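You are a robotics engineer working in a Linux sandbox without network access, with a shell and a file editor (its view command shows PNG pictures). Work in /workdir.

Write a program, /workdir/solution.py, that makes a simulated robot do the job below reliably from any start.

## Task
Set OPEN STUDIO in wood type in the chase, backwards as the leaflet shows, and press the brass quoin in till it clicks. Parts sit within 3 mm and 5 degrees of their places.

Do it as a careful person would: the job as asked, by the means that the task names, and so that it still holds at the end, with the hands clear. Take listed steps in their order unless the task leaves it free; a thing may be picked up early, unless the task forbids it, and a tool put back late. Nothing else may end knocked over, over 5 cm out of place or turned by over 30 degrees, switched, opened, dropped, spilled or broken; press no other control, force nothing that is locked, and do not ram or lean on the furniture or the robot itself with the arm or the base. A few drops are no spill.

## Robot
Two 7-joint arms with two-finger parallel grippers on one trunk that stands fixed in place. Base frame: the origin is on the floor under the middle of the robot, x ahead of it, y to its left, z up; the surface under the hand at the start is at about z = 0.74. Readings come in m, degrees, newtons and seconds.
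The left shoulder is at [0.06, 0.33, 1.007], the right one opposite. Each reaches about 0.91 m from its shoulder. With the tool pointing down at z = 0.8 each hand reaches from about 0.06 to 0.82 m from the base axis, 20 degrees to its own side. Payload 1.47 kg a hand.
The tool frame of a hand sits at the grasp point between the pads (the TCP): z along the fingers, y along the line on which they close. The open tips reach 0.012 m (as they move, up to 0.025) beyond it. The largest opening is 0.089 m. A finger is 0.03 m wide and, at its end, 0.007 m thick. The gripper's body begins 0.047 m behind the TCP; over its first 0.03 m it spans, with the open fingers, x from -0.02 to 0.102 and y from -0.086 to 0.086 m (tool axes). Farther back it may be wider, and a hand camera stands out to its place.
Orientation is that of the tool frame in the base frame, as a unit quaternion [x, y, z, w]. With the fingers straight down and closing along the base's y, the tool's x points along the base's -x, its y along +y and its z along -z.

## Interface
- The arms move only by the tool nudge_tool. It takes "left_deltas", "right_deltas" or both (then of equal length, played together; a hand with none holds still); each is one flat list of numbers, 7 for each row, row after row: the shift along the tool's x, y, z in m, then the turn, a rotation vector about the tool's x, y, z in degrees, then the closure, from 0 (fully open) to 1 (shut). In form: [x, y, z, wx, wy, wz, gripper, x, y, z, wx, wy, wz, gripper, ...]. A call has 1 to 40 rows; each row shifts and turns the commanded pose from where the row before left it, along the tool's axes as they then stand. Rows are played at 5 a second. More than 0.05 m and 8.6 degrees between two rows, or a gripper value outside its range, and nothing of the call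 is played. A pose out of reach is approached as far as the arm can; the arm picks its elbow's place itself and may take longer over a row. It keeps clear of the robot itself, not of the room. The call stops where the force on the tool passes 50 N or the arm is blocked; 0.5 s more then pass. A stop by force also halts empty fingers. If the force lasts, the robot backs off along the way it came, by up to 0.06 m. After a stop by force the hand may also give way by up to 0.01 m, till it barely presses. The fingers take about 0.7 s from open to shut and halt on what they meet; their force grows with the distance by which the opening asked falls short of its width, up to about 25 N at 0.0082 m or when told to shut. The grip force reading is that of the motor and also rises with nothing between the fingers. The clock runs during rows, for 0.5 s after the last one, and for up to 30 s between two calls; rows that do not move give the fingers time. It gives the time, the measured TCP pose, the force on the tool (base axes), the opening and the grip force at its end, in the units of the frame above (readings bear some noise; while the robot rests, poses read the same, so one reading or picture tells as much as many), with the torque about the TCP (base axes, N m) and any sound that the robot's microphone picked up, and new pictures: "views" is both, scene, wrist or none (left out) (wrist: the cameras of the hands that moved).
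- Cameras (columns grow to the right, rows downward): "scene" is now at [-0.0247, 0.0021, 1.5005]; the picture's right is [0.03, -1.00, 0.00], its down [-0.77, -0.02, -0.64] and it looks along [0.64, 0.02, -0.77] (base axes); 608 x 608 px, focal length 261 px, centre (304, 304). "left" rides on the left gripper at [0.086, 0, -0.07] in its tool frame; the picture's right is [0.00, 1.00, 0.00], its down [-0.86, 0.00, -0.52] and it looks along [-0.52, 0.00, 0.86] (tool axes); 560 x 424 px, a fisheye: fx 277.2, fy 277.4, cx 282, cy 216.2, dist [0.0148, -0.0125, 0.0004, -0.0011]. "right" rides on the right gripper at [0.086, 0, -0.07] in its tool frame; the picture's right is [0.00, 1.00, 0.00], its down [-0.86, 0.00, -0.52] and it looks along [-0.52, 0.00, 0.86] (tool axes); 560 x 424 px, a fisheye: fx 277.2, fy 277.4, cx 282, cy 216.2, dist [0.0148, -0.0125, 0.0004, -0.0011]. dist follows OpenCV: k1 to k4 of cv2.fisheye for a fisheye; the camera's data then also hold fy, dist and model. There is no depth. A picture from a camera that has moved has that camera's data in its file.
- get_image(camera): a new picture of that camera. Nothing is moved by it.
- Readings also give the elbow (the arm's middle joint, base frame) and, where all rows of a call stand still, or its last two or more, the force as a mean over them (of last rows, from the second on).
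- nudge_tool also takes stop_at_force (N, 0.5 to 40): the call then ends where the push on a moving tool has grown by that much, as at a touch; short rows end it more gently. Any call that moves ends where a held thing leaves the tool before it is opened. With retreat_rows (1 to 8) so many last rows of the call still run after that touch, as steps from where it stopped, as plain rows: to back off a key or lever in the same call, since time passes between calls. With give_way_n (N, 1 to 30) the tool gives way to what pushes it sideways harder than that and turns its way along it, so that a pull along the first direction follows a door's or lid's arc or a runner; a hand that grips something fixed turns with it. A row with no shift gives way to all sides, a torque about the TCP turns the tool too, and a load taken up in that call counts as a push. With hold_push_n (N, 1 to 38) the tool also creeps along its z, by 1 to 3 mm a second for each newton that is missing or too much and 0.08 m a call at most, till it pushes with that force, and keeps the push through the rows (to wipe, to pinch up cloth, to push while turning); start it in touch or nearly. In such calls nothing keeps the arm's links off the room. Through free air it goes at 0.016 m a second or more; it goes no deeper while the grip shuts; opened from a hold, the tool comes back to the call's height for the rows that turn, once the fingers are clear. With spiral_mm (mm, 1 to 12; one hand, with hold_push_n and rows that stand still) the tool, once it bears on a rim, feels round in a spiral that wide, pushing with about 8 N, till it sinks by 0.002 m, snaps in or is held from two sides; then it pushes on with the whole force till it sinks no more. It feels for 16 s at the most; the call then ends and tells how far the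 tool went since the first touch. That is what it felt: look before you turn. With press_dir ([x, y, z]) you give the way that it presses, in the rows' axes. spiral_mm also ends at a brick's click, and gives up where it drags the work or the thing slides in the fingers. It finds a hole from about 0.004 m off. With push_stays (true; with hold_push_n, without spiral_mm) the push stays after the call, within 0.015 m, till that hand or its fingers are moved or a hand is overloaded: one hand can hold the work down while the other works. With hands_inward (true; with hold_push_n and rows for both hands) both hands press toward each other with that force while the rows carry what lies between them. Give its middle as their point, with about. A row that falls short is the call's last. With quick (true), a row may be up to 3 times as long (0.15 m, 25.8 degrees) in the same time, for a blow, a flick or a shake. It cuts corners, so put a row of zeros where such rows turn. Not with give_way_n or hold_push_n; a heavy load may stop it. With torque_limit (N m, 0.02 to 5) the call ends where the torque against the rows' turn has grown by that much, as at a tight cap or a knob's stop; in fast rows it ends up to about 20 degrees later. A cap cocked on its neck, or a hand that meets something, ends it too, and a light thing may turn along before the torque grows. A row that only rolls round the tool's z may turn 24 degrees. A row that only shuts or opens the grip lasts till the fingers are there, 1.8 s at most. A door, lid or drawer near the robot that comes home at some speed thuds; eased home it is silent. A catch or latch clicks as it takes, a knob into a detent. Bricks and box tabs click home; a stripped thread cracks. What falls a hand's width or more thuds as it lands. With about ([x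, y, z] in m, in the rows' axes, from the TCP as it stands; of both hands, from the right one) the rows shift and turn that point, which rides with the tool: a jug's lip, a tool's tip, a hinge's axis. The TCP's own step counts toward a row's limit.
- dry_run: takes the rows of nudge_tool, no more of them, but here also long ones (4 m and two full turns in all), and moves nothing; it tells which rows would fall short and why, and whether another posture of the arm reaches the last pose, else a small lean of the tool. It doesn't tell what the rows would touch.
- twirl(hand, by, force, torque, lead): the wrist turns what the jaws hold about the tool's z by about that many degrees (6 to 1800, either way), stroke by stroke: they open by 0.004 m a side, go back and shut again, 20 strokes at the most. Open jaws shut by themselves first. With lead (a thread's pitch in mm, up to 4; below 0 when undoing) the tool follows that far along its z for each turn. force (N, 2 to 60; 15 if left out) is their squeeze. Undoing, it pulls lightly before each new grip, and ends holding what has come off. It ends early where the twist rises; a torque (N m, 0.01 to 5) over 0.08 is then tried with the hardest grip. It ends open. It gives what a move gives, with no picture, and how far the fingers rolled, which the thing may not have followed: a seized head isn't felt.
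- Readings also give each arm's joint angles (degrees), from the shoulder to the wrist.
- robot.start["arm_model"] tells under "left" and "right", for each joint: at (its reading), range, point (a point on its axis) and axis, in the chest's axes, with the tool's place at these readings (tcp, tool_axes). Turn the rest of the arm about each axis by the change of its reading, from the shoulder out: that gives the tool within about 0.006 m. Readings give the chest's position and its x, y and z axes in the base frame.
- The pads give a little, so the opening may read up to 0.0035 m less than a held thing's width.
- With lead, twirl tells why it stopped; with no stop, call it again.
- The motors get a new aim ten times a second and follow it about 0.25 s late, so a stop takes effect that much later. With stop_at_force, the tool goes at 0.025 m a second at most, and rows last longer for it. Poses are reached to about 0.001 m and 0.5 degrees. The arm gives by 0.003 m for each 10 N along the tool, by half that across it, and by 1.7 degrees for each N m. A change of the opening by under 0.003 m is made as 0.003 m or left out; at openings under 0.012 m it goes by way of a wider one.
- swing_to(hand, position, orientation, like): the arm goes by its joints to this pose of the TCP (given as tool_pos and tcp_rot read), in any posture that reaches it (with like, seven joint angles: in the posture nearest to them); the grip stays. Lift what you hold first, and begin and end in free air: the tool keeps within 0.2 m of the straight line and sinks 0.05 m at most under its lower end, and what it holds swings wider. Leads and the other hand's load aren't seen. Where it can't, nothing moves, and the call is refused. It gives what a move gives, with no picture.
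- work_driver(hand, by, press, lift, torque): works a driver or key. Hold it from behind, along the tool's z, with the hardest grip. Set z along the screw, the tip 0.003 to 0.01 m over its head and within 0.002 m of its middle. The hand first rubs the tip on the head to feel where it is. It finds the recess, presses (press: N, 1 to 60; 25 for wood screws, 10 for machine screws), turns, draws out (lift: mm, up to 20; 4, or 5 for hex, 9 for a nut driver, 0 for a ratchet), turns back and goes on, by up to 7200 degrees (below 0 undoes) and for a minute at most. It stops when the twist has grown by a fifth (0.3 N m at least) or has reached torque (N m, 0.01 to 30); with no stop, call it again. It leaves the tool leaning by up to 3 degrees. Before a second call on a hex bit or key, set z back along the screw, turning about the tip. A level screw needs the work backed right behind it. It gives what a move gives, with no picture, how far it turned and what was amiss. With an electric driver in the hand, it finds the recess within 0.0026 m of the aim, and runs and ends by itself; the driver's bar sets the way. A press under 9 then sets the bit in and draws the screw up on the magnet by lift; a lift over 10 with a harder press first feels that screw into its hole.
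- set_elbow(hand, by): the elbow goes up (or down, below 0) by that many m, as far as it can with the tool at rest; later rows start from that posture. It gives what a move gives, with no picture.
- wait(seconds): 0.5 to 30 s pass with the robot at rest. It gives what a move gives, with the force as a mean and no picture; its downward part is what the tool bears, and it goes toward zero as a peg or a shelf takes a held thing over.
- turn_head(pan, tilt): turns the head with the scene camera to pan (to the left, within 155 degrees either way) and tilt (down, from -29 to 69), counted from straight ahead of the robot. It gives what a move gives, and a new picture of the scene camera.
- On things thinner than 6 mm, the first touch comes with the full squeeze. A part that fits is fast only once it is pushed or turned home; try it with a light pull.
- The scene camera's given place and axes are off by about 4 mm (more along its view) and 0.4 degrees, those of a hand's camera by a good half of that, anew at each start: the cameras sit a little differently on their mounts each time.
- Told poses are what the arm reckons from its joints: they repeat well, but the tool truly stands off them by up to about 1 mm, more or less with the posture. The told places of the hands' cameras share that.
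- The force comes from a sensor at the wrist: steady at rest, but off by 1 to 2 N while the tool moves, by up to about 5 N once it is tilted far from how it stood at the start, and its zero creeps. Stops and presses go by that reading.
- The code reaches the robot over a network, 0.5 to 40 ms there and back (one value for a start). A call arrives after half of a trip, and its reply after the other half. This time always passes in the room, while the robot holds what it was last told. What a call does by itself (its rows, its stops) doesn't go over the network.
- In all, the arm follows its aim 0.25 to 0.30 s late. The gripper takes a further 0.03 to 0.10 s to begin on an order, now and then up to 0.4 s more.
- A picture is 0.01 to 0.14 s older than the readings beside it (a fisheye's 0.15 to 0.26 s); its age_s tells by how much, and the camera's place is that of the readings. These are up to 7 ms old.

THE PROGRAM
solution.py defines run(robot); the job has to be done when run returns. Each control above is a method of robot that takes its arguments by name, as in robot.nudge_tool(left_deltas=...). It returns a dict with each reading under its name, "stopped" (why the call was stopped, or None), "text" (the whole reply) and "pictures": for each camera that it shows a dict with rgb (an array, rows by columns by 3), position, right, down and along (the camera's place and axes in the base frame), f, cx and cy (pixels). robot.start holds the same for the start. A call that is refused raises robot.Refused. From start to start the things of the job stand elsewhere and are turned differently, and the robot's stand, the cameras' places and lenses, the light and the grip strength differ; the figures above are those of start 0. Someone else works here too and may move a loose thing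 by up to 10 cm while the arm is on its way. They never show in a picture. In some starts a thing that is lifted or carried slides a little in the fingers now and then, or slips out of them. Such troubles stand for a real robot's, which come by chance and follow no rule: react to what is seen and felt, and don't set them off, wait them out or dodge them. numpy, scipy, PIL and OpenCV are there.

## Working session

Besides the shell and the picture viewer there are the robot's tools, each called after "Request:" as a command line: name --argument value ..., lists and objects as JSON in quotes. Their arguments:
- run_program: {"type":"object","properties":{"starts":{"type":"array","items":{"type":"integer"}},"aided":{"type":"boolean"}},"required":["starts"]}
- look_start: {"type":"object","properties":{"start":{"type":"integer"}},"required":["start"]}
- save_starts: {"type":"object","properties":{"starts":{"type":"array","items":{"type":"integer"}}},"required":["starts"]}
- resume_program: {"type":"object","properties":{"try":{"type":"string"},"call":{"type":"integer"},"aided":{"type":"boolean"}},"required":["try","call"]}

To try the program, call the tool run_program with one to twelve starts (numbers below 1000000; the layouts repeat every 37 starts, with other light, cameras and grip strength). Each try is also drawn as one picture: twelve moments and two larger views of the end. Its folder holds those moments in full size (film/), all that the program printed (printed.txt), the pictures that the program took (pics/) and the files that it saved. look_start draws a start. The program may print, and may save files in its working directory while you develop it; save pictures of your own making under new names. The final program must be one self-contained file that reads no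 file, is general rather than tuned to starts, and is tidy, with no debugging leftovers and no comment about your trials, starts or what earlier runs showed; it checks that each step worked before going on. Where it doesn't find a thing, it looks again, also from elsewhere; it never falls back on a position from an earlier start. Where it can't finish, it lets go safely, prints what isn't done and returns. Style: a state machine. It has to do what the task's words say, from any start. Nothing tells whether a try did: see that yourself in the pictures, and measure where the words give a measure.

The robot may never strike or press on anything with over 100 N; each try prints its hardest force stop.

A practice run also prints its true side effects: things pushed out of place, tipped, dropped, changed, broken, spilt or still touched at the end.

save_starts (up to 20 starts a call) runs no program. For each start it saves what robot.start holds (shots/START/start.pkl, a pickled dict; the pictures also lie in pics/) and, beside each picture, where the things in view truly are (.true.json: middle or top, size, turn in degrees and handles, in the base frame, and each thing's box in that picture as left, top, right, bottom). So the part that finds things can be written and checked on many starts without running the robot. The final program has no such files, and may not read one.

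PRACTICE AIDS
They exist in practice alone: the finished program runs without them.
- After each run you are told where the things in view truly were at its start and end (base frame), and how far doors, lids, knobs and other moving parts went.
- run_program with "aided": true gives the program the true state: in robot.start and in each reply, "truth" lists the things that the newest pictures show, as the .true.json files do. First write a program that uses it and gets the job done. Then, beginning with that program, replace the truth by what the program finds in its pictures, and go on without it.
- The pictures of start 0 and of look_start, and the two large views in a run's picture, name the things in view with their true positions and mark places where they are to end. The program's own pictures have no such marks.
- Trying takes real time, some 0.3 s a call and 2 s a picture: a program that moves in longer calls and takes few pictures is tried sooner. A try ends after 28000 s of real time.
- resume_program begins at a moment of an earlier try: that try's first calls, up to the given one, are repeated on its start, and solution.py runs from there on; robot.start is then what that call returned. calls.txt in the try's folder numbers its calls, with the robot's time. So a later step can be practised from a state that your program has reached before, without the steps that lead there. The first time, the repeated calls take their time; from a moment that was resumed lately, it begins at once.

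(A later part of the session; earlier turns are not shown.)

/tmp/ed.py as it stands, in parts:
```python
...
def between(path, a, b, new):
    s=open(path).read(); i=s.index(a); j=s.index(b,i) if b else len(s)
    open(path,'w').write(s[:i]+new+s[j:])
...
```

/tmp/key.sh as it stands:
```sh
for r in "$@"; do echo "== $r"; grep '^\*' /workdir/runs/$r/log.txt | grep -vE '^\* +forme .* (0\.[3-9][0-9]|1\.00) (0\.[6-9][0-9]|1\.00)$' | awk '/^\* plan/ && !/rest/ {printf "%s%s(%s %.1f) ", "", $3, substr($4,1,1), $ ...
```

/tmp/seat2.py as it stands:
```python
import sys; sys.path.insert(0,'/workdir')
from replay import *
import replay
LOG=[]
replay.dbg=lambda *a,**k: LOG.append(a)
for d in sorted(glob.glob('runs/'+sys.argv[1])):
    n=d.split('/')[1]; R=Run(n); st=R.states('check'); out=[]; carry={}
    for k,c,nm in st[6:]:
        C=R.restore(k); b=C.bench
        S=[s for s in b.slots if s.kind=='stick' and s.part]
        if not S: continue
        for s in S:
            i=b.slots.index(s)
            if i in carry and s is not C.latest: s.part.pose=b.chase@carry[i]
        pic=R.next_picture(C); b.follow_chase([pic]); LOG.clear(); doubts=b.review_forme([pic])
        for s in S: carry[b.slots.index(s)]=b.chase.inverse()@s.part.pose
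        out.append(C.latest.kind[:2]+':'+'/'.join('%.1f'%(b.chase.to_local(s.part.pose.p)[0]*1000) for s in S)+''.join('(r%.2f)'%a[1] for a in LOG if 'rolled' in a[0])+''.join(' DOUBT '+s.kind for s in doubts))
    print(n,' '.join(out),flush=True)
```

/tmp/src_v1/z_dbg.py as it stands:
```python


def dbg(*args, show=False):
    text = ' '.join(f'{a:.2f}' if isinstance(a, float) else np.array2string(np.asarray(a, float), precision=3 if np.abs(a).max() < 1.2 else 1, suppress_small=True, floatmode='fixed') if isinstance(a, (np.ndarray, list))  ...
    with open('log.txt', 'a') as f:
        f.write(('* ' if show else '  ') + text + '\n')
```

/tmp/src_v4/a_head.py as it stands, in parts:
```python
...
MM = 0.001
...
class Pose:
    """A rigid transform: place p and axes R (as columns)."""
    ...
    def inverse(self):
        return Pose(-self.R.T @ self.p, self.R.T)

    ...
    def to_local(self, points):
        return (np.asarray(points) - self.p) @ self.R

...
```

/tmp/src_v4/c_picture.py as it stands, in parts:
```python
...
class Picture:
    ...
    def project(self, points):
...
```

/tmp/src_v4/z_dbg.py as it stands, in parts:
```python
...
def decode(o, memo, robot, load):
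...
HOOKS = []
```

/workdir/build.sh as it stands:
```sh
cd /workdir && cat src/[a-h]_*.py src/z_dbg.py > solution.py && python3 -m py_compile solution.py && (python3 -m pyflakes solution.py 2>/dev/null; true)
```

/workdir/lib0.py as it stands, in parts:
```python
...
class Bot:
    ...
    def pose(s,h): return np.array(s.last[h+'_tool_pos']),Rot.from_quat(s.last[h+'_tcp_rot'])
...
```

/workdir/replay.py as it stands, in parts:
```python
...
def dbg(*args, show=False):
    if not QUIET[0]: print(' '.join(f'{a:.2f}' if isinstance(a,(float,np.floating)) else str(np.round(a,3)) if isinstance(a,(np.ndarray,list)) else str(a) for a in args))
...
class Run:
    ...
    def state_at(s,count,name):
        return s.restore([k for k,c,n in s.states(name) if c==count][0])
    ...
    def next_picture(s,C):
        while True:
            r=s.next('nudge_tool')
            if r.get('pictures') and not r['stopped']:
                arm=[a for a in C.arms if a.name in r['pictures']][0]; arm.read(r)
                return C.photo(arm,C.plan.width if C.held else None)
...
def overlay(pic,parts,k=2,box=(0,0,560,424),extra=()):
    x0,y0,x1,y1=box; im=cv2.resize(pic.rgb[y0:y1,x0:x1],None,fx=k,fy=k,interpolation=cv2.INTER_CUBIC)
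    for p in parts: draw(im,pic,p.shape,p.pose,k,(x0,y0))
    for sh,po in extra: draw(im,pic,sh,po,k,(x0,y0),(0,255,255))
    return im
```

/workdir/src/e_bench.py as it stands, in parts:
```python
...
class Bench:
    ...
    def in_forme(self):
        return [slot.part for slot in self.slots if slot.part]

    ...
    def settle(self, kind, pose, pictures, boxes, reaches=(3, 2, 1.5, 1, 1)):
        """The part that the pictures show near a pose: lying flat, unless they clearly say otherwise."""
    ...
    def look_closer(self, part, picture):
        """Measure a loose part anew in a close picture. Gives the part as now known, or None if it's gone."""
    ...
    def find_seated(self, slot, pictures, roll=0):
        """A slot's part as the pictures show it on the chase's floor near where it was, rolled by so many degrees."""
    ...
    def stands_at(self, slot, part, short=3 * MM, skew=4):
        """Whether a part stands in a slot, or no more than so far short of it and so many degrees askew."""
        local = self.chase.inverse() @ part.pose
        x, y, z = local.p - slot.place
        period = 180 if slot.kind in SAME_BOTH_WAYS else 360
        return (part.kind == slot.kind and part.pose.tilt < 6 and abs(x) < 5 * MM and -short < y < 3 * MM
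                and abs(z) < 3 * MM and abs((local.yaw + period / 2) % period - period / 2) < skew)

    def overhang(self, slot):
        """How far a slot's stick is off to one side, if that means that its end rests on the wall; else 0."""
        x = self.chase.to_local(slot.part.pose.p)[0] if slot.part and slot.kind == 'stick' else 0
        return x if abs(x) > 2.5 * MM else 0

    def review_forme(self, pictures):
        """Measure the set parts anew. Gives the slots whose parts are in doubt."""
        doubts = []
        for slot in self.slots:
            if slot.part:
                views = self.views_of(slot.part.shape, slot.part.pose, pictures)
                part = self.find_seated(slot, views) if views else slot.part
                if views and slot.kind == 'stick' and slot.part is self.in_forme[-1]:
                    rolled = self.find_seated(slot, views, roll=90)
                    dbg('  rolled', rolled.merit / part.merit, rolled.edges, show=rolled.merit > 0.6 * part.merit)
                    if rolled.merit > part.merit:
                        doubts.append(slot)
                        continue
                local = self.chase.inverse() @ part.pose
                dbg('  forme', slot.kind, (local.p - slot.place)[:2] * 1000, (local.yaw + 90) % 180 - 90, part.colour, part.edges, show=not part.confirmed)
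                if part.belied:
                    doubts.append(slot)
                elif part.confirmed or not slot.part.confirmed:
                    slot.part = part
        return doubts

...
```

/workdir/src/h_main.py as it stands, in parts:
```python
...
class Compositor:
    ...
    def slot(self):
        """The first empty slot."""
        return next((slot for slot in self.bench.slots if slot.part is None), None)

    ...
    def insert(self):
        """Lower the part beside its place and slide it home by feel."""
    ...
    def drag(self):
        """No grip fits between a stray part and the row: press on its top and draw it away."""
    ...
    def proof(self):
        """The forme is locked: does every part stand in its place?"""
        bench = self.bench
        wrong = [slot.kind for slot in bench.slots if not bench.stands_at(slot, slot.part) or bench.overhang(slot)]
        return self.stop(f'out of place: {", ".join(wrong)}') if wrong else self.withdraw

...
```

```bash
sleep 120; cat /tmp/a.txt /tmp/b.txt
```

```text
011_start2 
011_start3 st:-0.4(r1.63) DOUBT stick S:-1.1 T:-1.1 U:0.5 D:0.2 I:-0.4 O:-0.3 st:0.5/-0.4(r1.11) DOUBT stick qu:0.2/0.3 qu:0.2/0.6
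011_start4 st:0.1(r1.49) DOUBT E DOUBT stick S:0.8 DOUBT E T:0.5 DOUBT E U:0.9 DOUBT E D:-0.8 DOUBT E I:-0.8 DOUBT E O:-0.2 DOUBT E st:-0.7/0.7(r1.23) DOUBT E DOUBT stick qu:0.8/0.5 DOUBT E qu:-0.9/-1.1 DOUBT E
011_start6 st:-0.5(r1.43) DOUBT stick S:-1.1 T:0.9 U:0.6 D:0.4 I:0.1 O:0.0 st:-0.3/-0.4(r1.43) DOUBT stick qu:-0.2/-0.4 qu:-0.1/-0.7
013_start12 st:-8.0(r0.06) S:-6.8 T:-10.9 U:0.2 D:-4.9 D:-4.9 I:-11.9 I:-11.8 O:-10.9 st:-6.8/-0.1(r1.30) DOUBT stick qu:-12.8/-0.6 qu:-14.0/-0.6
013_start14 st:-0.3(r1.37) DOUBT stick S:0.4 T:-0.5 U:-0.3 D:-0.9 I:-1.1 O:-0.5 st:-0.9/-0.4(r1.41) DOUBT stick qu:-0.3/-0.2 qu:-0.5/0.5
013_start15 st:0.4(r1.47) DOUBT stick S:0.6 T:0.1 U:1.6 D:1.0 I:0.4 O:0.3 st:0.4/0.1(r1.18) DOUBT stick qu:0.5/-0.3 qu:0.5/-0.1
013_start16 st:0.5(r1.30) DOUBT stick S:1.0 T:0.7 T:0.5 T:0.3 U:3.3 D:0.2 I:0.1 O:2.5 st:0.2/0.3(r1.25) DOUBT stick qu:-0.2/0.3 qu:0.2/1.2
013_start17 st:0.7(r1.56) DOUBT stick S:-0.9 T:0.2 U:0.1 D:0.0 I:-0.2 O:-0.3 st:-0.2/-0.8(r1.28) DOUBT stick qu:-0.2/-0.1 qu:-0.4/-0.5
013_start18 st:0.2(r1.31) DOUBT stick S:0.8 T:1.5 U:0.8 D:0.5 D:0.6 I:0.6 O:1.1 st:0.7/-0.5(r1.51) DOUBT stick qu:0.7/0.1 qu:1.1/0.7
010_start0 st:-0.3(r1.38) DOUBT stick S:2.7 T:-0.3 U:-0.1 D:-0.3 I:-0.8 O:-1.3 st:-1.2/-0.1(r1.52) DOUBT stick qu:-0.3/-0.2
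010_start5 st:0.2(r0.15) S:-0.3 T:0.3 U:-0.0 U:-0.2 D:-0.1 D:-0.6 I:-0.8 O:-0.9 st:-0.8/-0.6(r1.33) DOUBT stick qu:-1.0/-0.9
010_start8 st:0.4(r1.71) DOUBT stick S:-0.1 T:0.3 U:0.1 D:-0.2 I:-0.8 I:-0.2 O:-0.7 st:-0.6/0.3(r1.55) DOUBT stick qu:0.1/1.0
010_start9 st:-0.1(r1.78) DOUBT stick S:-0.1 S:-0.2 T:-0.1 U:-0.1 D:-0.2 D:-0.4 I:-1.0 O:-0.9 st:-1.3/0.0(r1.27) DOUBT stick qu:-0.8/0.9
012_start1 st:-0.6(r2.47) DOUBT stick S:-0.1 T:-0.7 U:-0.4 D:0.2 D:-0.2 I:-0.7 O:0.2 st:-0.4/-0.2(r1.28) DOUBT stick qu:-0.0/-0.5 qu:-0.3/-0.8
012_start10 st:-0.5(r0.21) S:0.5 T:-0.5 U:-0.8 D:-0.7 I:-0.7 O:-1.1 st:-0.7/0.2(r1.08) DOUBT stick qu:-0.8/-1.1 qu:-0.6/-0.1
012_start11 st:-0.4(r1.85) DOUBT stick S:0.4 T:-0.1 U:-0.4 D:-0.4 I:-0.6 O:-0.7 st:-0.4/0.4(r1.14) DOUBT stick qu:-0.6/-0.1 qu:-0.5/0.0
012_start12 st:-11.8(r0.07) S:-4.1 T:-19.1 U:-1.1 D:-19.1 st:-0.6(r0.41) S:0.2
012_start13 st:-1.0(r1.80) DOUBT stick S:-0.2 T:-0.4 U:0.2 D:-0.4 I:-0.6 O:-0.8 st:-1.1/0.2(r1.50) DOUBT stick qu:-0.7/0.1 qu:-0.5/0.3
012_start14 st:0.1(r1.32) DOUBT stick S:0.1 T:-0.3 U:-0.2 D:-0.5
012_start15 st:0.0(r1.42) DOUBT stick S:-0.4 T:-0.1 U:-0.3 D:-0.4 I:-1.0 O:-1.0 st:-0.5/0.2(r1.10) DOUBT stick qu:-0.5/0.8 qu:-1.0/0.4
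012_start7 st:0.1(r1.56) DOUBT stick S:0.1 T:0.5 U:-0.1 D:-0.7 I:-0.9 O:-0.9 st:-0.7/-0.1(r0.17) qu:0.2/0.3 qu:-0.7/-0.4
```

```bash
cd /workdir; kill -- -$(cat /tmp/bash_jobs.1000/4a78cf472bf5/pid); cat > /tmp/e5.py <<'E'
import sys; sys.path.insert(0,'/tmp'); from ed import *
between(E,"                if views and slot.kind == 'stick' and slot.part is self.in_forme[-1]:","                local = self.chase.inverse() @ part.pose\n                dbg('  forme'","")
sub(E,"                if part.belied:\n","                if part.belied or views and self.has_rolled(slot, part, views):\n")
between(E,'    def overhang','    def review_forme','''    def has_rolled(self, slot, upright, pictures):
        """Whether a stick that has just been set is better explained as lying on its side."""
        if slot.kind != 'stick' or slot.part is not self.in_forme[-1]:
            return False
        rolled = self.find_seated(slot, pictures, roll=90)
        dbg('  rolled', rolled.merit / upright.merit, (self.chase.to_local(rolled.pose.p) - slot.place)[1] * 1000)
        return rolled.merit > upright.merit and self.chase.to_local(rolled.pose.p)[1] < slot.place[1] - 1 * MM

    def overhang(self, slot):
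        """How far a slot's stick is off to one side, if that means that an end rests on the wall; else 0.

        Later parts hide some of it, and it's then measured less well.
        """
        if slot.kind != 'stick' or not slot.part:
            return 0
        x = self.chase.to_local(slot.part.pose.p)[0]
        return x if abs(x) > (1.8 if slot.part is self.in_forme[-1] else 5) * MM else 0

''')
sub(H," or bench.overhang(slot)]","]")
E
python3 /tmp/e5.py; sh build.sh; sed -i "s/'(r%.2f)'%a\[1\]/'(r%.2f y%.1f)'%a[1:3]/; s/        if not S: continue/        if not S or C.latest.kind!='stick': continue/" /tmp/seat2.py
python3 /tmp/seat2.py '01[13]_*' > /tmp/a.txt & python3 /tmp/seat2.py '01[02]_*' > /tmp/b.txt; wait; cat /tmp/a.txt /tmp/b.txt; grep "forme E" runs/011_start4/log.txt | head -12
```

```text
011_start2 
011_start3 st:-0.2(r1.63 y1.7) st:0.5/0.4(r1.11 y1.5)
011_start4 st:-0.3(r1.49 y0.8) DOUBT E st:-0.7/0.3(r1.23 y1.3) DOUBT E
011_start6 st:-0.3(r1.43 y1.6) st:-0.3/-0.3(r1.43 y1.7)
013_start12 st:-8.0(r0.06 y-1.0) st:-8.0/-1.0(r1.30 y1.4)
013_start14 st:-0.5(r1.37 y1.8) st:-0.9/-0.2(r1.41 y1.4)
013_start15 st:-0.1(r1.47 y1.4) st:0.4/-0.4(r1.18 y1.5)
013_start16 st:-0.3(r1.30 y1.8) st:0.1/0.7(r1.25 y1.5)
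013_start17 st:0.2(r1.56 y1.6) st:-0.1/-0.8(r1.28 y1.5)
013_start18 st:0.4(r1.31 y1.8) st:0.6/0.3(r1.51 y1.4)
013_start19 st:0.0(r3.55 y-8.9) DOUBT stick st:1.9(r1.88 y-2.8) DOUBT stick st:1.2/1.0(r0.08 y-5.7) st:0.9/0.0(r1.39 y-2.6) DOUBT stick st:0.7/0.4(r1.42 y-2.6) DOUBT stick
013_start7 st:-0.0(r1.45 y1.8) st:-0.3/0.2(r1.09 y1.5)
010_start0 st:0.6(r1.38 y1.3) st:-1.0/2.1(r1.52 y1.4)
010_start5 st:0.2(r0.15 y0.2) st:-0.8/-0.7(r1.33 y1.8)
010_start8 st:1.2(r1.71 y1.7) st:-0.7/1.0(r1.55 y1.3)
010_start9 st:-0.1(r1.78 y1.8) st:-1.1/1.0(r1.27 y1.5)
012_start1 st:-0.8(r2.47 y1.3) st:-0.2/-0.7(r1.28 y1.3)
012_start10 st:-0.5(r0.21 y0.5) st:-0.6/-0.2(r1.08 y2.1)
012_start11 st:-0.5(r1.85 y1.5) st:-0.4/0.3(r1.14 y1.7)
012_start12 st:-11.8(r0.07 y-1.1) st:-0.6(r0.41 y-0.5)
012_start13 st:0.9(r1.80 y1.6) st:-1.2/-0.1(r1.50 y1.9)
012_start14 st:1.1(r1.32 y1.8)
012_start15 st:-0.4(r1.42 y1.4) st:-0.5/1.2(r1.10 y1.5)
012_start7 st:0.8(r1.56 y1.7) st:-0.4/-0.1(r0.17 y0.5)
*   forme E [-1.9 -1.2] -0.40 0.56 0.73
    forme E [-1.4 -0.4] -0.25 0.26 0.71
    forme E [ 0.583 -0.176] -0.66 0.17 0.19
    forme E [ 0.955 -0.111] -0.13 0.16 0.22
    forme E [ 2.5 -0.6] -5.32 0.13 0.12
    forme E [ 3.0 -1.4] -5.94 0.08 0.18
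    forme E [-0.531 -0.699] -0.50 -0.22 0.33
    forme E [-9.8 -0.4] -0.97 0.13 0.15
    forme E [-10.8  -0.7] 1.20 0.30 0.25
    forme E [-6.7  2.4] 0.28 0.20 0.21
    forme E [-9.6 -0.7] 0.65 0.17 0.12
    forme E [2.3 0.8] 1.00 0.12 0.25
```

```bash
cd /workdir; cp src/y_fault.py /tmp/y_fault_drops.py; cat > src/y_fault.py <<'E'


FAULT = dict(rng=None, done=set())


def stick_hook(self, name):
    if FAULT['rng'] is None:
        FAULT['rng'] = np.random.default_rng(int(abs(self.robot.start['left_tool_pos'][0]) * 1e4))
    rng, done = FAULT['rng'], FAULT['done']
    if name == 'push' and self.latest.kind == 'stick' and 'roll' not in done:
        done.add('roll')
        dbg('INJECT topple', show=True)
        self.stray = self.latest.part
        self.drag()
    if name == 'insert' and self.slot.kind == 'stick' and 'roll' in done and self.slot not in done:
        done.add(self.slot)
        off = rng.choice([-1, 1]) * rng.uniform(2.5, 6) * MM
        self.held.p += self.plan.arm.pose.R.T @ self.bench.chase.R[:, 0] * off
        dbg('INJECT stick offset', -off * 1000, show=True)


HOOKS.append(stick_hook)
E
cat build_fault.sh; sh build_fault.sh
```

```text
cd /workdir && cat src/[a-h]_*.py src/z_dbg.py src/y_fault.py > solution.py && python3 -m py_compile solution.py && (python3 -m pyflakes solution.py 2>/dev/null; true)
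```

Request:
run_program --starts '[1,9,10]'

```text
start 1: the program ran to its end; ended at 1006 s after 365 calls; force stops 0; side effects: none; picture: runs/014_start1/film.png
truly, at the start (base frame, m): wooden spacer middle [0.657, 0.075, 0.761], turned 95.0 degrees; letter o type middle [0.412, 0.026, 0.752], turned -60.0 degrees; letter p type middle [0.427, 0.335, 0.752], turned -168.0 degrees; letter e type middle [0.411, -0.129, 0.752], turned 72.0 degrees; letter n type middle [0.556, 0.479, 0.764], turned 130.0 degrees; wooden spacer middle [0.429, -0.301, 0.75], turned 164.0 degrees; furniture stick middle [0.672, 0.223, 0.761], turned -77.0 degrees; letter s type middle [0.477, 0.451, 0.764], turned -157.0 degrees; letter t type middle [0.586, -0.097, 0.764], turned -125.0 degrees; letter u type middle [0.457, -0.21, 0.764], turned 107.0 degrees; letter d type middle [0.704, 0.352, 0.764], turned -35.0 degrees; letter i type middle [0.397, -0.051, 0.752], turned -163.0 degrees; letter o type middle [0.494, 0.234, 0.764], turned -166.0 degrees; furniture stick middle [0.634, -0.279, 0.761], turned 111.0 degrees; spring quoin middle [0.704, -0.121, 0.763], turned -139.0 degrees; iron chase middle [0.54, 0.08, 0.759], turned -90.0 degrees
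truly, at the end (base frame, m): wooden spacer middle [0.586, 0.011, 0.765], turned -90.0 degrees; letter o type middle [0.53, 0.143, 0.768], turned 90.0 degrees; letter p type middle [0.586, 0.066, 0.768], turned -90.0 degrees; letter e type middle [0.586, 0.093, 0.768], turned -90.0 degrees; letter n type middle [0.586, 0.121, 0.768], turned 90.0 degrees; wooden spacer middle [0.586, 0.148, 0.765], turned -90.0 degrees; furniture stick middle [0.502, 0.079, 0.765], turned 90.0 degrees; letter s type middle [0.53, 0.014, 0.768], turned 90.0 degrees; letter t type middle [0.53, 0.04, 0.768], turned -90.0 degrees; letter u type middle [0.53, 0.068, 0.768], turned -90.0 degrees; letter d type middle [0.53, 0.098, 0.768], turned -90.0 degrees; letter i type middle [0.53, 0.12, 0.768], turned 90.0 degrees; letter o type middle [0.586, 0.037, 0.768], turned -90.0 degrees; furniture stick middle [0.558, 0.081, 0.765], turned 90.0 degrees; spring quoin middle [0.484, 0.08, 0.767], turned 90.0 degrees; watercolour block middle [0.48, -0.45, 0.748], turned -105.0 degrees
The forme is set and the quoin has clicked.

start 9: the program ran to its end; ended at 986 s after 359 calls; force stops 0; side effects: none; picture: runs/014_start9/film.png
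truly, at the start (base frame, m): wooden spacer middle [0.633, 0.253, 0.761], turned 63.0 degrees; letter o type middle [0.558, -0.518, 0.764], turned 14.0 degrees; letter p type middle [0.697, -0.086, 0.764], turned -48.0 degrees; letter e type middle [0.47, -0.319, 0.764], turned -98.0 degrees; letter n type middle [0.424, -0.022, 0.752], turned 89.0 degrees; wooden spacer middle [0.724, -0.153, 0.761], turned 16.0 degrees; furniture stick middle [0.473, 0.262, 0.761], turned -155.0 degrees; letter s type middle [0.445, 0.067, 0.76], turned -85.0 degrees; letter t type middle [0.391, -0.352, 0.752], turned 26.0 degrees; letter u type middle [0.7, -0.376, 0.764], turned -19.0 degrees; letter d type middle [0.687, 0.15, 0.764], turned -36.0 degrees; letter i type middle [0.504, -0.505, 0.764], turned 97.0 degrees; letter o type middle [0.39, 0.134, 0.752], turned -49.0 degrees; furniture stick middle [0.643, -0.278, 0.761], turned 28.0 degrees; spring quoin middle [0.48, -0.377, 0.763], turned -97.0 degrees; iron chase middle [0.54, -0.12, 0.759], turned -90.0 degrees
truly, at the end (base frame, m): wooden spacer middle [0.586, -0.052, 0.765], turned -90.0 degrees; letter o type middle [0.53, -0.057, 0.768], turned -90.0 degrees; letter p type middle [0.586, -0.134, 0.768], turned -90.0 degrees; letter e type middle [0.586, -0.107, 0.768], turned -90.0 degrees; letter n type middle [0.586, -0.079, 0.768], turned -90.0 degrees; wooden spacer middle [0.586, -0.189, 0.765], turned -90.0 degrees; furniture stick middle [0.558, -0.121, 0.765], turned -90.0 degrees; letter s type middle [0.53, -0.186, 0.768], turned 90.0 degrees; letter t type middle [0.53, -0.16, 0.768], turned -90.0 degrees; letter u type middle [0.53, -0.132, 0.768], turned -90.0 degrees; letter d type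 middle [0.53, -0.102, 0.768], turned -90.0 degrees; letter i type middle [0.53, -0.08, 0.768], turned 90.0 degrees; letter o type middle [0.586, -0.163, 0.768], turned -90.0 degrees; furniture stick middle [0.502, -0.121, 0.765], turned -90.0 degrees; spring quoin middle [0.484, -0.12, 0.767], turned 90.0 degrees; watercolour block middle [0.48, -0.65, 0.748], turned -105.0 degrees
The forme is set and the quoin has clicked.

start 10: the program ran to its end; ended at 962 s after 351 calls; force stops 0; side effects: none; picture: runs/014_start10/film.png
truly, at the start (base frame, m): wooden spacer middle [0.473, 0.345, 0.761], turned -101.0 degrees; letter o type middle [0.389, -0.176, 0.752], turned -36.0 degrees; letter p type middle [0.48, 0.163, 0.764], turned -30.0 degrees; letter e type middle [0.702, -0.104, 0.764], turned -55.0 degrees; letter n type middle [0.421, 0.133, 0.752], turned 175.0 degrees; wooden spacer middle [0.415, -0.044, 0.749], turned 71.0 degrees; furniture stick middle [0.616, 0.233, 0.761], turned 30.0 degrees; letter s type middle [0.427, 0.298, 0.752], turned 128.0 degrees; letter t type middle [0.691, 0.003, 0.764], turned -86.0 degrees; letter u type middle [0.658, -0.288, 0.764], turned -21.0 degrees; letter d type middle [0.413, 0.009, 0.752], turned -12.0 degrees; letter i type middle [0.492, -0.175, 0.764], turned -47.0 degrees; letter o type middle [0.717, 0.062, 0.764], turned -93.0 degrees; furniture stick middle [0.553, -0.377, 0.761], turned -17.0 degrees; spring quoin middle [0.397, -0.108, 0.751], turned 2.0 degrees; iron chase middle [0.54, -0.02, 0.759], turned -90.0 degrees
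truly, at the end (base frame, m): wooden spacer middle [0.586, -0.089, 0.765], turned 90.0 degrees; letter o type middle [0.586, -0.063, 0.768], turned -90.0 degrees; letter p type middle [0.586, -0.034, 0.768], turned -90.0 degrees; letter e type middle [0.586, -0.007, 0.768], turned -90.0 degrees; letter n type middle [0.586, 0.021, 0.768], turned 90.0 degrees; wooden spacer middle [0.586, 0.048, 0.765], turned -90.0 degrees; furniture stick middle [0.502, -0.019, 0.765], turned -90.0 degrees; letter s type middle [0.53, -0.086, 0.768], turned -90.0 degrees; letter t type middle [0.53, -0.06, 0.768], turned -90.0 degrees; letter u type middle [0.53, -0.032, 0.768], turned -90.0 degrees; letter d type middle [0.53, -0.002, 0.768], turned -90.0 degrees; letter i type middle [0.53, 0.02, 0.768], turned 90.0 degrees; letter o type middle [0.53, 0.042, 0.768], turned 90.0 degrees; furniture stick middle [0.558, -0.021, 0.765], turned -90.0 degrees; spring quoin middle [0.484, -0.02, 0.767], turned -90.0 degrees; watercolour block middle [0.48, -0.55, 0.748], turned -105.0 degrees
The forme is set and the quoin has clicked.
```

```bash
cd /workdir; sh /tmp/key.sh 014_start1 014_start9 014_start10; for s in 1 9 10; do grep -A14 "INJECT" runs/014_start$s/log.txt | grep -E "INJECT|drag|slide|ease|lower|rolled|forme stick"; grep -E "rolled|forme stick" runs/014_start$s/log.txt | head -4;  done
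```

```text
== 014_start1
* chase [0.540 0.080 0.755] found P N E S O I T U O D spacer/90 stick spacer stick quoin
spacer(l 2.7) O(l 0.1) P(l 0.7) E(l 0.2) N(l 0.1) 
* plan spacer right 15.93 [ 0.429 -0.302  0.749] tool [156.6  -0.0  -0.0] tip [ 6.0  0.0 -7.0] rest
* plan spacer right 10.05 [ 0.365 -0.160  0.749] tool [150.1  15.0  -0.0] tip [2.0 0.0 5.0] rest
spacer(l 1.5) 
* met something [ -4.8 -13.0 -54.4]
spacer(r 2.1) stick(r 2.2) 
* INJECT topple
* drag stick 0.02 [ 0.0 16.4  9.0]
* lower False [-1.3  0.9  6.5]
*   forme stick [-0.221 -0.096] 0.11 -0.93 0.51
*   forme stick [2.6 0.0] 0.19 -0.85 0.43
* around 4 S O I T U D stick quoin stick
stick(r 2.2) 
* INJECT stick offset 3.93
* seat 3.77
S(l 0.5) T(r 0.8) U(r 0.8) D(l 0.9) 
*   forme D [ 2.4 -0.5] -0.45 0.14 0.39
* around 4 O I stick quoin
I(l 1.6) O(l 0.7) stick(l 2.2) 
* INJECT stick offset -5.62
* seat -9.39
quoin(r 2.2) 
* touch [0.8 0.2 1.8] [-90.2  -0.0   0.0]
* heard: snap
* push 22 [0.901 0.705 0.858] [-6.9 -9.4 21.9] 1
*   forme quoin [ 0.2 -1.7] -0.33 0.69 0.45

== 014_start9
* chase [ 0.540 -0.120  0.755] found T O O E N I S/27 U D P stick stick spacer spacer quoin
spacer(r 1.7) O(r 0.1) P(r 0.6) E(r 0.1) 
* plan N right 5.20 [ 0.424 -0.022  0.751] tool [-0.727  0.000  0.000] tip [ 0.0  0.0 -4.5] rest
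N(r 0.1) spacer(l 1.5) stick(l 2.4) 
* INJECT topple
* drag stick 0.01 [ 0.2 17.0  9.0]
* lower False [0.6 1.0 6.4]
*   forme stick [-0.764  0.018] 0.11 -0.89 0.48
*   forme stick [0.235 0.087] 0.17 -0.79 0.41
* around 4 T O I S/27 U D stick quoin stick
stick(l 2.4) 
* INJECT stick offset -5.95
* seat -4.15
S(r 1.3) T(r 0.9) U(r 1.4) D(l 1.3) I(r 2.5) O(r 0.7) stick(r 2.2) 
* INJECT stick offset -3.13
* seat -9.93
quoin(r 1.4) 
* plan quoin right 22.09 [ 0.478 -0.386  0.749] tool [82.4 -2.9  5.1] tip [-14.0  -4.5   0.0] rest
quoin(r 1.4) 
* plan quoin right 21.61 [ 0.480 -0.387  0.748] tool [173.2  -2.6   1.6] tip [0.0 6.0 4.0] rest
quoin(r 1.4) 
* touch [-0.1  0.5  1.7] [89.9 -0.0  0.0]
* heard: snap
* push 22 [0.424 0.757 0.345] [-7.9 -2.5 22.2] 1

== 014_start10
* chase [ 0.540 -0.020  0.755] found S D N O P I U T O E stick spacer spacer stick quoin
spacer(l 0.2) O(l 0.1) P(l 0.1) 
* not there
* around 4 S D N I U T O E stick spacer stick quoin P
P(l 0.1) E(r 0.6) N(r 0.1) spacer(r 2.3) stick(r 2.2) 
* INJECT topple
* drag stick 0.01 [ 0.7 16.9  9.0]
* lower False [0.2 1.4 5.6]
*   forme stick [0.196 0.201] -0.03 -0.93 0.51
*   forme stick [ 2.6 -0.5] 0.00 -0.89 0.46
* around 4 S D I U T O stick quoin stick
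stick(r 2.2) 
* INJECT stick offset 3.56
S(l 2.1) T(l 2.4) U(r 0.8) D(r 0.9) I(r 1.6) O(l 2.5) stick(l 2.2) 
* INJECT stick offset 4.14
* seat 5.28
quoin(l 1.4) 
* touch [0.0 0.2 1.5] [90.0 -0.0  0.0]
* heard: snap
* push 22 [ 0.606 -0.504  0.216] [-6.6  6.3 22.7] 1

* INJECT topple
* drag stick 0.02 [ 0.0 16.4  9.0]
* lower False [-1.3  0.9  6.5]
*   forme stick [-0.221 -0.096] 0.11 -0.93 0.51
* INJECT stick offset 3.93
  lower True [ 0.080 -0.534 -0.215]
  slide True [-0.235 -0.335 -0.514] 0.70
  ease [-0.235 -0.335 -0.514] 0.40
  lower True [0.061 0.316 0.054]
  slide True [-0.2 -7.3 -0.1] 1.00
  ease [ 0.1 -9.2 -0.2] 0.40
* INJECT stick offset -5.62
  lower True [-0.239  0.588 -0.231]
  slide True [-0.244 -0.712 -0.131] 0.90
  ease [-0.244 -0.712 -0.131] 0.40
  lower True [-0.989  0.127 -0.001]
  slide True [-1.1 -7.2  0.3] 0.70
  ease [-0.8 -9.2  0.2] 0.40
*   forme stick [-0.221 -0.096] 0.11 -0.93 0.51
*   forme stick [2.6 0.0] 0.19 -0.85 0.43
    forme stick [3.8 0.1] 0.54 0.95 0.66
    rolled 1.67 2.24
* INJECT topple
* drag stick 0.01 [ 0.2 17.0  9.0]
* lower False [0.6 1.0 6.4]
*   forme stick [-0.764  0.018] 0.11 -0.89 0.48
* INJECT stick offset -5.95
  lower True [ 0.360 -0.116 -0.199]
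  slide False [ 0.153  0.084 -0.099] 0.90
  ease [ 0.355 -0.716 -0.299] -0.10
  lower True [ 0.161 -0.370  0.110]
  slide True [ 0.3 -6.4  0.0] 0.90
  ease [ 0.4 -8.6  0.2] -0.10
* INJECT stick offset -3.13
  lower True [ 0.063 -0.091 -0.604]
  slide True [-0.058 -0.291 -0.704] 0.70
  ease [-0.058 -0.291 -0.704] 0.70
  ease [ 0.0 -1.5 -0.7] 0.30
  lower True [-0.008 -0.296  0.046]
  slide True [-0.1 -7.1  0.2] 0.60
  ease [-0.2 -9.4 -0.1] 0.70
  ease [ -0.1 -12.4   0.1] -0.10
*   forme stick [-0.764  0.018] 0.11 -0.89 0.48
*   forme stick [0.235 0.087] 0.17 -0.79 0.41
    forme stick [-4.1  0.1] -0.37 0.96 0.66
    rolled 0.01 -0.15
* INJECT topple
* drag stick 0.01 [ 0.7 16.9  9.0]
* lower False [0.2 1.4 5.6]
*   forme stick [0.196 0.201] -0.03 -0.93 0.51
* INJECT stick offset 3.56
  lower True [ 0.653 -0.358 -0.534]
  slide True [ 0.550 -0.458 -0.634] 1.00
  ease [ 0.550 -0.258  0.266] 0.50
  lower True [-0.2 -0.4 -1.3]
  slide True [-0.147  0.175 -0.444] 0.90
  ease [-0.1 -2.0 -0.3] -0.10
* INJECT stick offset 4.14
  lower True [-0.358 -0.314 -0.606]
  slide True [ 0.051  0.085 -0.705] 1.00
  ease [ 0.051  0.085 -0.705] 0.80
  ease [ 0.149 -1.015 -0.805] -0.00
  lower True [-0.270  0.051  0.399]
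  slide True [-0.1 -6.7  0.6] 0.60
  ease [ 0.1 -8.6  0.9] -0.50
*   forme stick [0.196 0.201] -0.03 -0.93 0.51
*   forme stick [ 2.6 -0.5] 0.00 -0.89 0.46
    forme stick [ 1.163 -0.140] -0.15 0.95 0.76
    rolled 1.10 1.97
```

```bash
cd /workdir; awk '/plan quoin/{f=1} f' runs/014_start9/log.txt | grep -v "forme\|follow" | head -50; grep -B8 -A3 "met something" runs/014_start1/log.txt
```

```text
* plan quoin right 1.40 [ 0.480 -0.377  0.762] tool [-96.9   0.0  -0.0] tip [0.0 0.0 4.0] 
  approach 332 140s
  seen quoin [ -9.0   0.6 -13.2] -0.01 84.86 0.85 0.84
  choose 333 141s
  plan_pick 333 141s
* plan quoin right 22.09 [ 0.478 -0.386  0.749] tool [82.4 -2.9  5.1] tip [-14.0  -4.5   0.0] rest
  approach 334 151s
  seen quoin [ -2.5 -13.0   0.2] -10.33 0.00 0.47 0.49
  choose 335 151s
  plan_pick 335 151s
* plan quoin right 1.40 [ 0.479 -0.386  0.762] tool [-96.4  -0.0   0.0] tip [0.0 0.0 4.0] 
  approach 336 156s
  seen quoin [ -0.7  -0.4 -14.1] -0.47 87.37 0.89 0.75
  choose 337 156s
  plan_pick 337 156s
* plan quoin right 21.61 [ 0.480 -0.387  0.748] tool [173.2  -2.6   1.6] tip [0.0 6.0 4.0] rest
  approach 338 163s
  seen quoin [-1.9 -1.8 -1.9] -178.06 80.34 0.47 0.64
  choose 339 164s
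  plan_pick 339 164s
* plan quoin right 1.40 [ 0.480 -0.377  0.762] tool [-96.7   0.0  -0.0] tip [0.0 0.0 4.0] 
  approach 340 179s
  seen quoin [-0.219  0.211 -0.000] -0.17 0.00 0.80 0.58
  grip 341 179s
  at pick [ 0.257  0.241 -0.157] 
  gap 0.10 [0.400 0.600 0.400]
  carry 344 179s
  in hand [ 0.038 -0.064 -0.032] [-0.170  0.815 -0.189] 0.77 0.64 chase True [0.067 0.543] -90.23
  insert 345 180s
  drop 4.60
  lower True [ 0.054 -0.001  0.436]
  slide True [ 0.1 -0.8  6.6] 0.80
  ease [ 0.2 -0.8  6.7] 0.40
  lower True [-0.398 -0.502  0.436]
  check 350 180s
  chase True [ 540.6 -120.7] -90.12
  choose 351 186s
  press 351 186s
* touch [-0.1  0.5  1.7] [89.9 -0.0  0.0]
* heard: snap
* push 22 [0.424 0.757 0.345] [-7.9 -2.5 22.2] 1
  check 356 187s
  chase True [ 540.7 -120.4] -90.14
  choose 357 193s
  proof 357 193s
  withdraw 357 193s
  laid [ 0.408  0.437 -0.825]
  choose 124 55s
  plan_pick 124 55s
* plan spacer left 1.46 [ 0.363 -0.157  0.748] tool [129.6  -0.0  -0.0] tip [-8.0  0.0  0.5] 
  approach 126 56s
  seen spacer [ 0.5 -1.5  0.0] -0.10 0.00 0.92 0.90
  grip 127 56s
  at pick [ -4.8 -13.0 -54.4] stopped in row 3 (right hand): the arm was blocked (hand on the other arm); the commanded pose is now the measured one
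* met something [ -4.8 -13.0 -54.4]
  choose 129 56s
  plan_pick 129 56s
* plan spacer right 2.14 [ 0.362 -0.158  0.748] tool [129.5  -7.5   0.0] tip [10.0  0.0 -1.0] 
```

```bash
cd /workdir; cat > /tmp/t5.py <<'E'
import sys; sys.path.insert(0,'/workdir')
from replay import *
R=Run('014_start1')
for c,e in R.items:
    if e[2][0]=='call' and 122<=c<=131:
        _,name,kw,r=decode(e,{},R,lambda n:None)
        if name=='dry_run': print(c,name,r['text'][:100]); continue
        print(c,name,[k for k in kw if 'delt' in k],'L',np.array(r['left_tool_pos']),np.array(r['left_elbow']),r['left_joint angles'],'R',np.array(r['right_tool_pos']),np.array(r['right_elbow']),r['stopped'])
R=Run('014_start9'); ims=[]
for c in (332,336,340):
    C=R.state_at(c,'approach'); pic=R.next_picture(C); b=C.plan.part
    p=C.bench.look_closer(b,pic); u,v=pic.project(b.pose.p).astype(int)
    up=C.bench.settle('quoin',b.pose,[pic],[]); print(up.pose.p,up.pose.tilt,up.colour,up.edges,up.merit,'|',p.pose.p,p.pose.tilt,p.colour,p.edges,p.merit)
    ims.append(np.vstack([overlay(pic,[],4,(u-50,v-70,u+50,v+60)),overlay(pic,[up],4,(u-50,v-70,u+50,v+60),[(p.shape,p.pose)])]))
cv2.imwrite('/tmp/o.png',np.hstack(ims)[:,:,::-1])
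E
python3 /tmp/t5.py; grep -l "other arm\|blocked (" runs/*/log.txt; grep -h "blocked (" runs/*/log.txt | cut -c1-200
```

```text
122 nudge_tool ['right_deltas'] L [0.36 0.45 1.05] [-0.04  0.3   1.29] [-19.7, -30.6, -1.7, 131.6, -0.8, 79.0, -118.9] R [ 0.35 -0.15  0.77] [-0.09 -0.11  1.15] stopped in row 17 (right hand): the force on the tool changed by as much as was asked; the commanded pose now lies on the row's line, as far along as the tool got
123 nudge_tool ['right_deltas'] L [0.36 0.45 1.05] [-0.04  0.3   1.29] [-19.7, -30.6, -1.7, 131.6, -0.8, 79.0, -118.9] R [ 0.35 -0.15  0.77] [-0.09 -0.11  1.15] None
124 nudge_tool ['right_deltas'] L [0.36 0.45 1.05] [-0.04  0.3   1.29] [-19.7, -30.6, -1.7, 131.6, -0.8, 79.0, -118.9] R [ 0.32 -0.11  0.8 ] [-0.09 -0.15  1.19] None
125 nudge_tool ['right_deltas'] L [0.36 0.45 1.05] [-0.04  0.3   1.29] [-19.7, -30.6, -1.7, 131.5, -0.8, 79.0, -118.9] R [ 0.34 -0.22  0.88] [-0.09 -0.48  1.22] None
126 dry_run every row is in reach
127 nudge_tool ['left_deltas'] L [ 0.36 -0.14  0.83] [0.24 0.25 1.23] [13.5, 35.0, 48.6, 107.4, -31.5, 49.7, 25.1] R [ 0.34 -0.23  0.88] [-0.1  -0.48  1.21] None
128 nudge_tool ['left_deltas'] L [ 0.36 -0.14  0.83] [0.24 0.25 1.23] [12.4, 35.1, 49.1, 108.6, -31.3, 47.0, 24.3] R [ 0.34 -0.24  0.88] [-0.1  -0.47  1.22] stopped in row 3 (right hand): the arm was blocked (hand on the other arm); the commanded pose is now the measured one
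129 nudge_tool ['left_deltas'] L [ 0.37 -0.12  0.86] [0.22 0.25 1.24] [12.2, 30.3, 50.1, 106.5, -28.4, 55.5, 23.7] R [ 0.34 -0.23  0.9 ] [-0.11 -0.49  1.2 ] None
130 nudge_tool ['left_deltas'] L [0.37 0.45 1.04] [-0.02  0.29  1.29] [-23.5, -27.7, 1.0, 130.3, 2.6, 79.6, -122.1] R [ 0.34 -0.24  0.88] [-0.1  -0.47  1.22] None
131 dry_run every row is in reach
[ 0.48 -0.38  0.76] 0.0001340016708894534 0.818626024081618 0.5946204356644842 347.4147357406183 | [ 0.48 -0.39  0.75] 84.85870587408087 0.8524891664673482 0.8394913945409423 351.8420403679688
[ 0.48 -0.38  0.76] 0.00011729992366240362 0.6610337847958592 0.385741287554802 118.53876300703324 | [ 0.48 -0.39  0.75] 87.36864822003793 0.8913903889294469 0.7494419800525102 284.401078426792
[ 0.48 -0.38  0.76] 0.00015188774741891595 0.8042464529630201 0.583748761958683 329.4443864154596 | [ 0.48 -0.38  0.76] 0.00015188774741891595 0.8042464529630201 0.583748761958683 329.4443864154596
runs/014_start1/log.txt
  at pick [ -4.8 -13.0 -54.4] stopped in row 3 (right hand): the arm was blocked (hand on the other arm); the commanded pose is now the measured one
```

View /tmp/o.png

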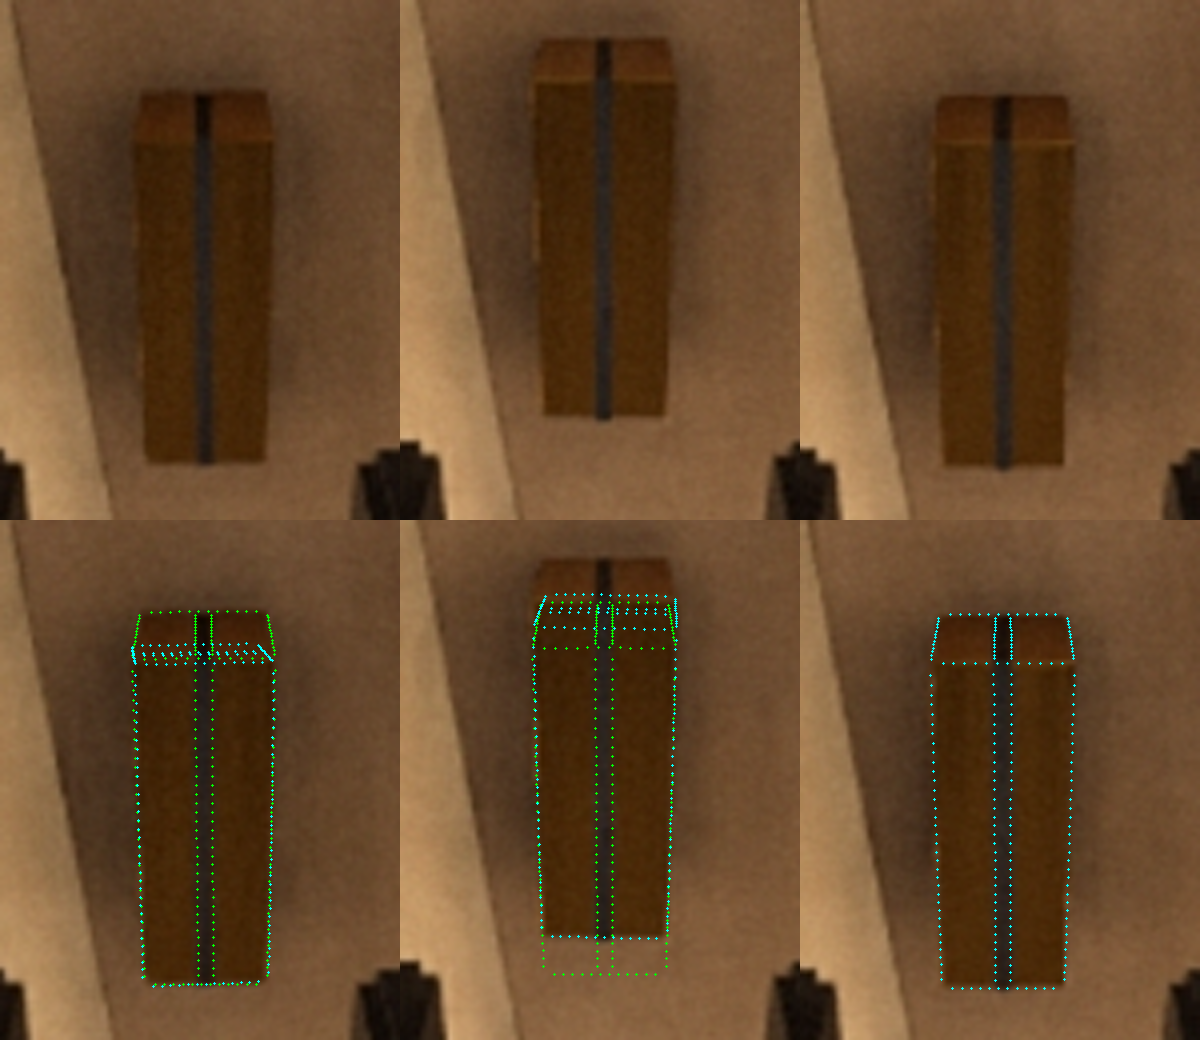

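```bash
cd /workdir; cat > /tmp/t6.py <<'E'
import sys; sys.path.insert(0,'/workdir')
from replay import *
import re
for d in sorted(glob.glob('runs/01[0-4]_*')):
    n=d.split('/')[1]; R=Run(n); state=''; last=None
    for c,e in R.items:
        if e[2][0]=='state': state=e[2][1]
        if e[2][0]=='call':
            _,name,kw,r=decode(e,{},R,lambda n:None)
            if name=='nudge_tool' and last and not r['stopped'] and 'hold_push_n' not in kw:
                a='left' if 'left_deltas' in kw else 'right'
                P=Pose(last[a+'_tool_pos'],Rotation.from_quat(last[a+'_tcp_rot']).as_matrix())
                for row in np.array(kw[a+'_deltas']).reshape(-1,7): P=P@Pose(row[:3],Rotation.from_rotvec(row[3:6],degrees=True).as_matrix())
                off=np.linalg.norm(P.p-r[a+'_tool_pos'])*1000
                if off>6: print(n,c,state,a,'%.0f mm'%off,len(kw[a+'_deltas'])//7,[l for l in r['text'].split('\n') if not re.match(r'(time|left_|right_|chest|head)',l)])
            if name!='dry_run': last=r
E
python3 /tmp/t6.py | cut -c1-420
```

```text
010_start0 315 press left 12 mm 9 ["left joints allow a turn about the tool's z of: [120.0, -270.0]"]
010_start5 322 check left 16 mm 9 ['left hand out of reach, approached as far as the arm can: row 6 (row 6: the arm is stretched; short by 0.01 m and 0.0 degrees)', "left joints allow a turn about the tool's z of: [310.0, -50.0]"]
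010_start5 351 press right 15 mm 9 ["right joints allow a turn about the tool's z of: [60.0, -320.0]"]
010_start8 330 press right 12 mm 9 ["right joints allow a turn about the tool's z of: [230.0, -150.0]"]
010_start9 304 press right 10 mm 9 ["right joints allow a turn about the tool's z of: [50.0, -330.0]"]
011_start3 407 press left 8 mm 2 ["left joints allow a turn about the tool's z of: [160.0, -250.0]"]
011_start3 411 press left 18 mm 9 ["left joints allow a turn about the tool's z of: [160.0, -220.0]"]
011_start3 444 press left 12 mm 9 ["left joints allow a turn about the tool's z of: [120.0, -260.0]"]
011_start4 404 press right 9 mm 2 ["right joints allow a turn about the tool's z of: [250.0, -140.0]"]
011_start4 408 press right 17 mm 9 ["right joints allow a turn about the tool's z of: [250.0, -140.0]"]
011_start4 439 press right 12 mm 9 ["right joints allow a turn about the tool's z of: [60.0, -330.0]"]
011_start6 536 press right 9 mm 2 ["right joints allow a turn about the tool's z of: [90.0, -330.0]"]
011_start6 540 press right 16 mm 9 ["right joints allow a turn about the tool's z of: [90.0, -310.0]"]
011_start6 571 press right 11 mm 9 ["right joints allow a turn about the tool's z of: [90.0, -310.0]"]
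012_start1 326 check right 13 mm 10 ["right joints allow a turn about the tool's z of: [50.0, -340.0]"]
012_start10 302 check left 12 mm 10 ["left joints allow a turn about the tool's z of: [160.0, -230.0]"]
012_start11 312 check right 11 mm 10 ["right joints allow a turn about the tool's z of: [60.0, -320.0]"]
012_start13 307 check left 12 mm 10 ["left joints allow a turn about the tool's z of: [160.0, -220.0]"]
012_start15 332 check right 10 mm 10 ["right joints allow a turn about the tool's z of: [50.0, -330.0]"]
012_start7 340 check right 10 mm 10 ["right joints allow a turn about the tool's z of: [60.0, -300.0]"]
013_start12 318 check right 8 mm 10 ["right joints allow a turn about the tool's z of: [100.0, -280.0]"]
013_start14 330 check right 10 mm 10 ["right joints allow a turn about the tool's z of: [50.0, -330.0]"]
013_start15 285 check left 14 mm 10 ["left joints allow a turn about the tool's z of: [160.0, -230.0]"]
013_start16 314 check left 13 mm 10 ["left joints allow a turn about the tool's z of: [150.0, -240.0]"]
013_start17 315 check left 14 mm 10 ["left joints allow a turn about the tool's z of: [330.0, -40.0]"]
013_start18 362 check right 12 mm 10 ["right joints allow a turn about the tool's z of: [240.0, -150.0]"]
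013_start7 321 check right 11 mm 10 ["right joints allow a turn about the tool's z of: [240.0, -110.0]"]
014_start1 125 plan_pick right 282 mm 26 ["right hand out of reach, approached as far as the arm can: row 9 (row 9: the arm would meet the robot's body; short by 0.005 m and 2.0 degrees)", "right joints allow a turn about the tool's z of: [100.0, -250.0]"]
014_start1 127 approach left 14 mm 19 ["left joints allow a turn about the tool's z of: [220.0, -160.0]"]
014_start1 129 grip left 24 mm 5 ["left joints allow a turn about the tool's z of: [220.0, -170.0]", 'stops so far: 1']
014_start1 130 plan_pick left 11 mm 16 ["left joints allow a turn about the tool's z of: [60.0, -360.0]", 'stops so far: 1']
014_start1 363 check right 13 mm 10 ["right joints allow a turn about the tool's z of: [220.0, -160.0]", 'stops so far: 1']
014_start10 350 check left 13 mm 10 ["left joints allow a turn about the tool's z of: [130.0, -240.0]"]
014_start9 357 check right 10 mm 10 ["right joints allow a turn about the tool's z of: [50.0, -330.0]"]
```

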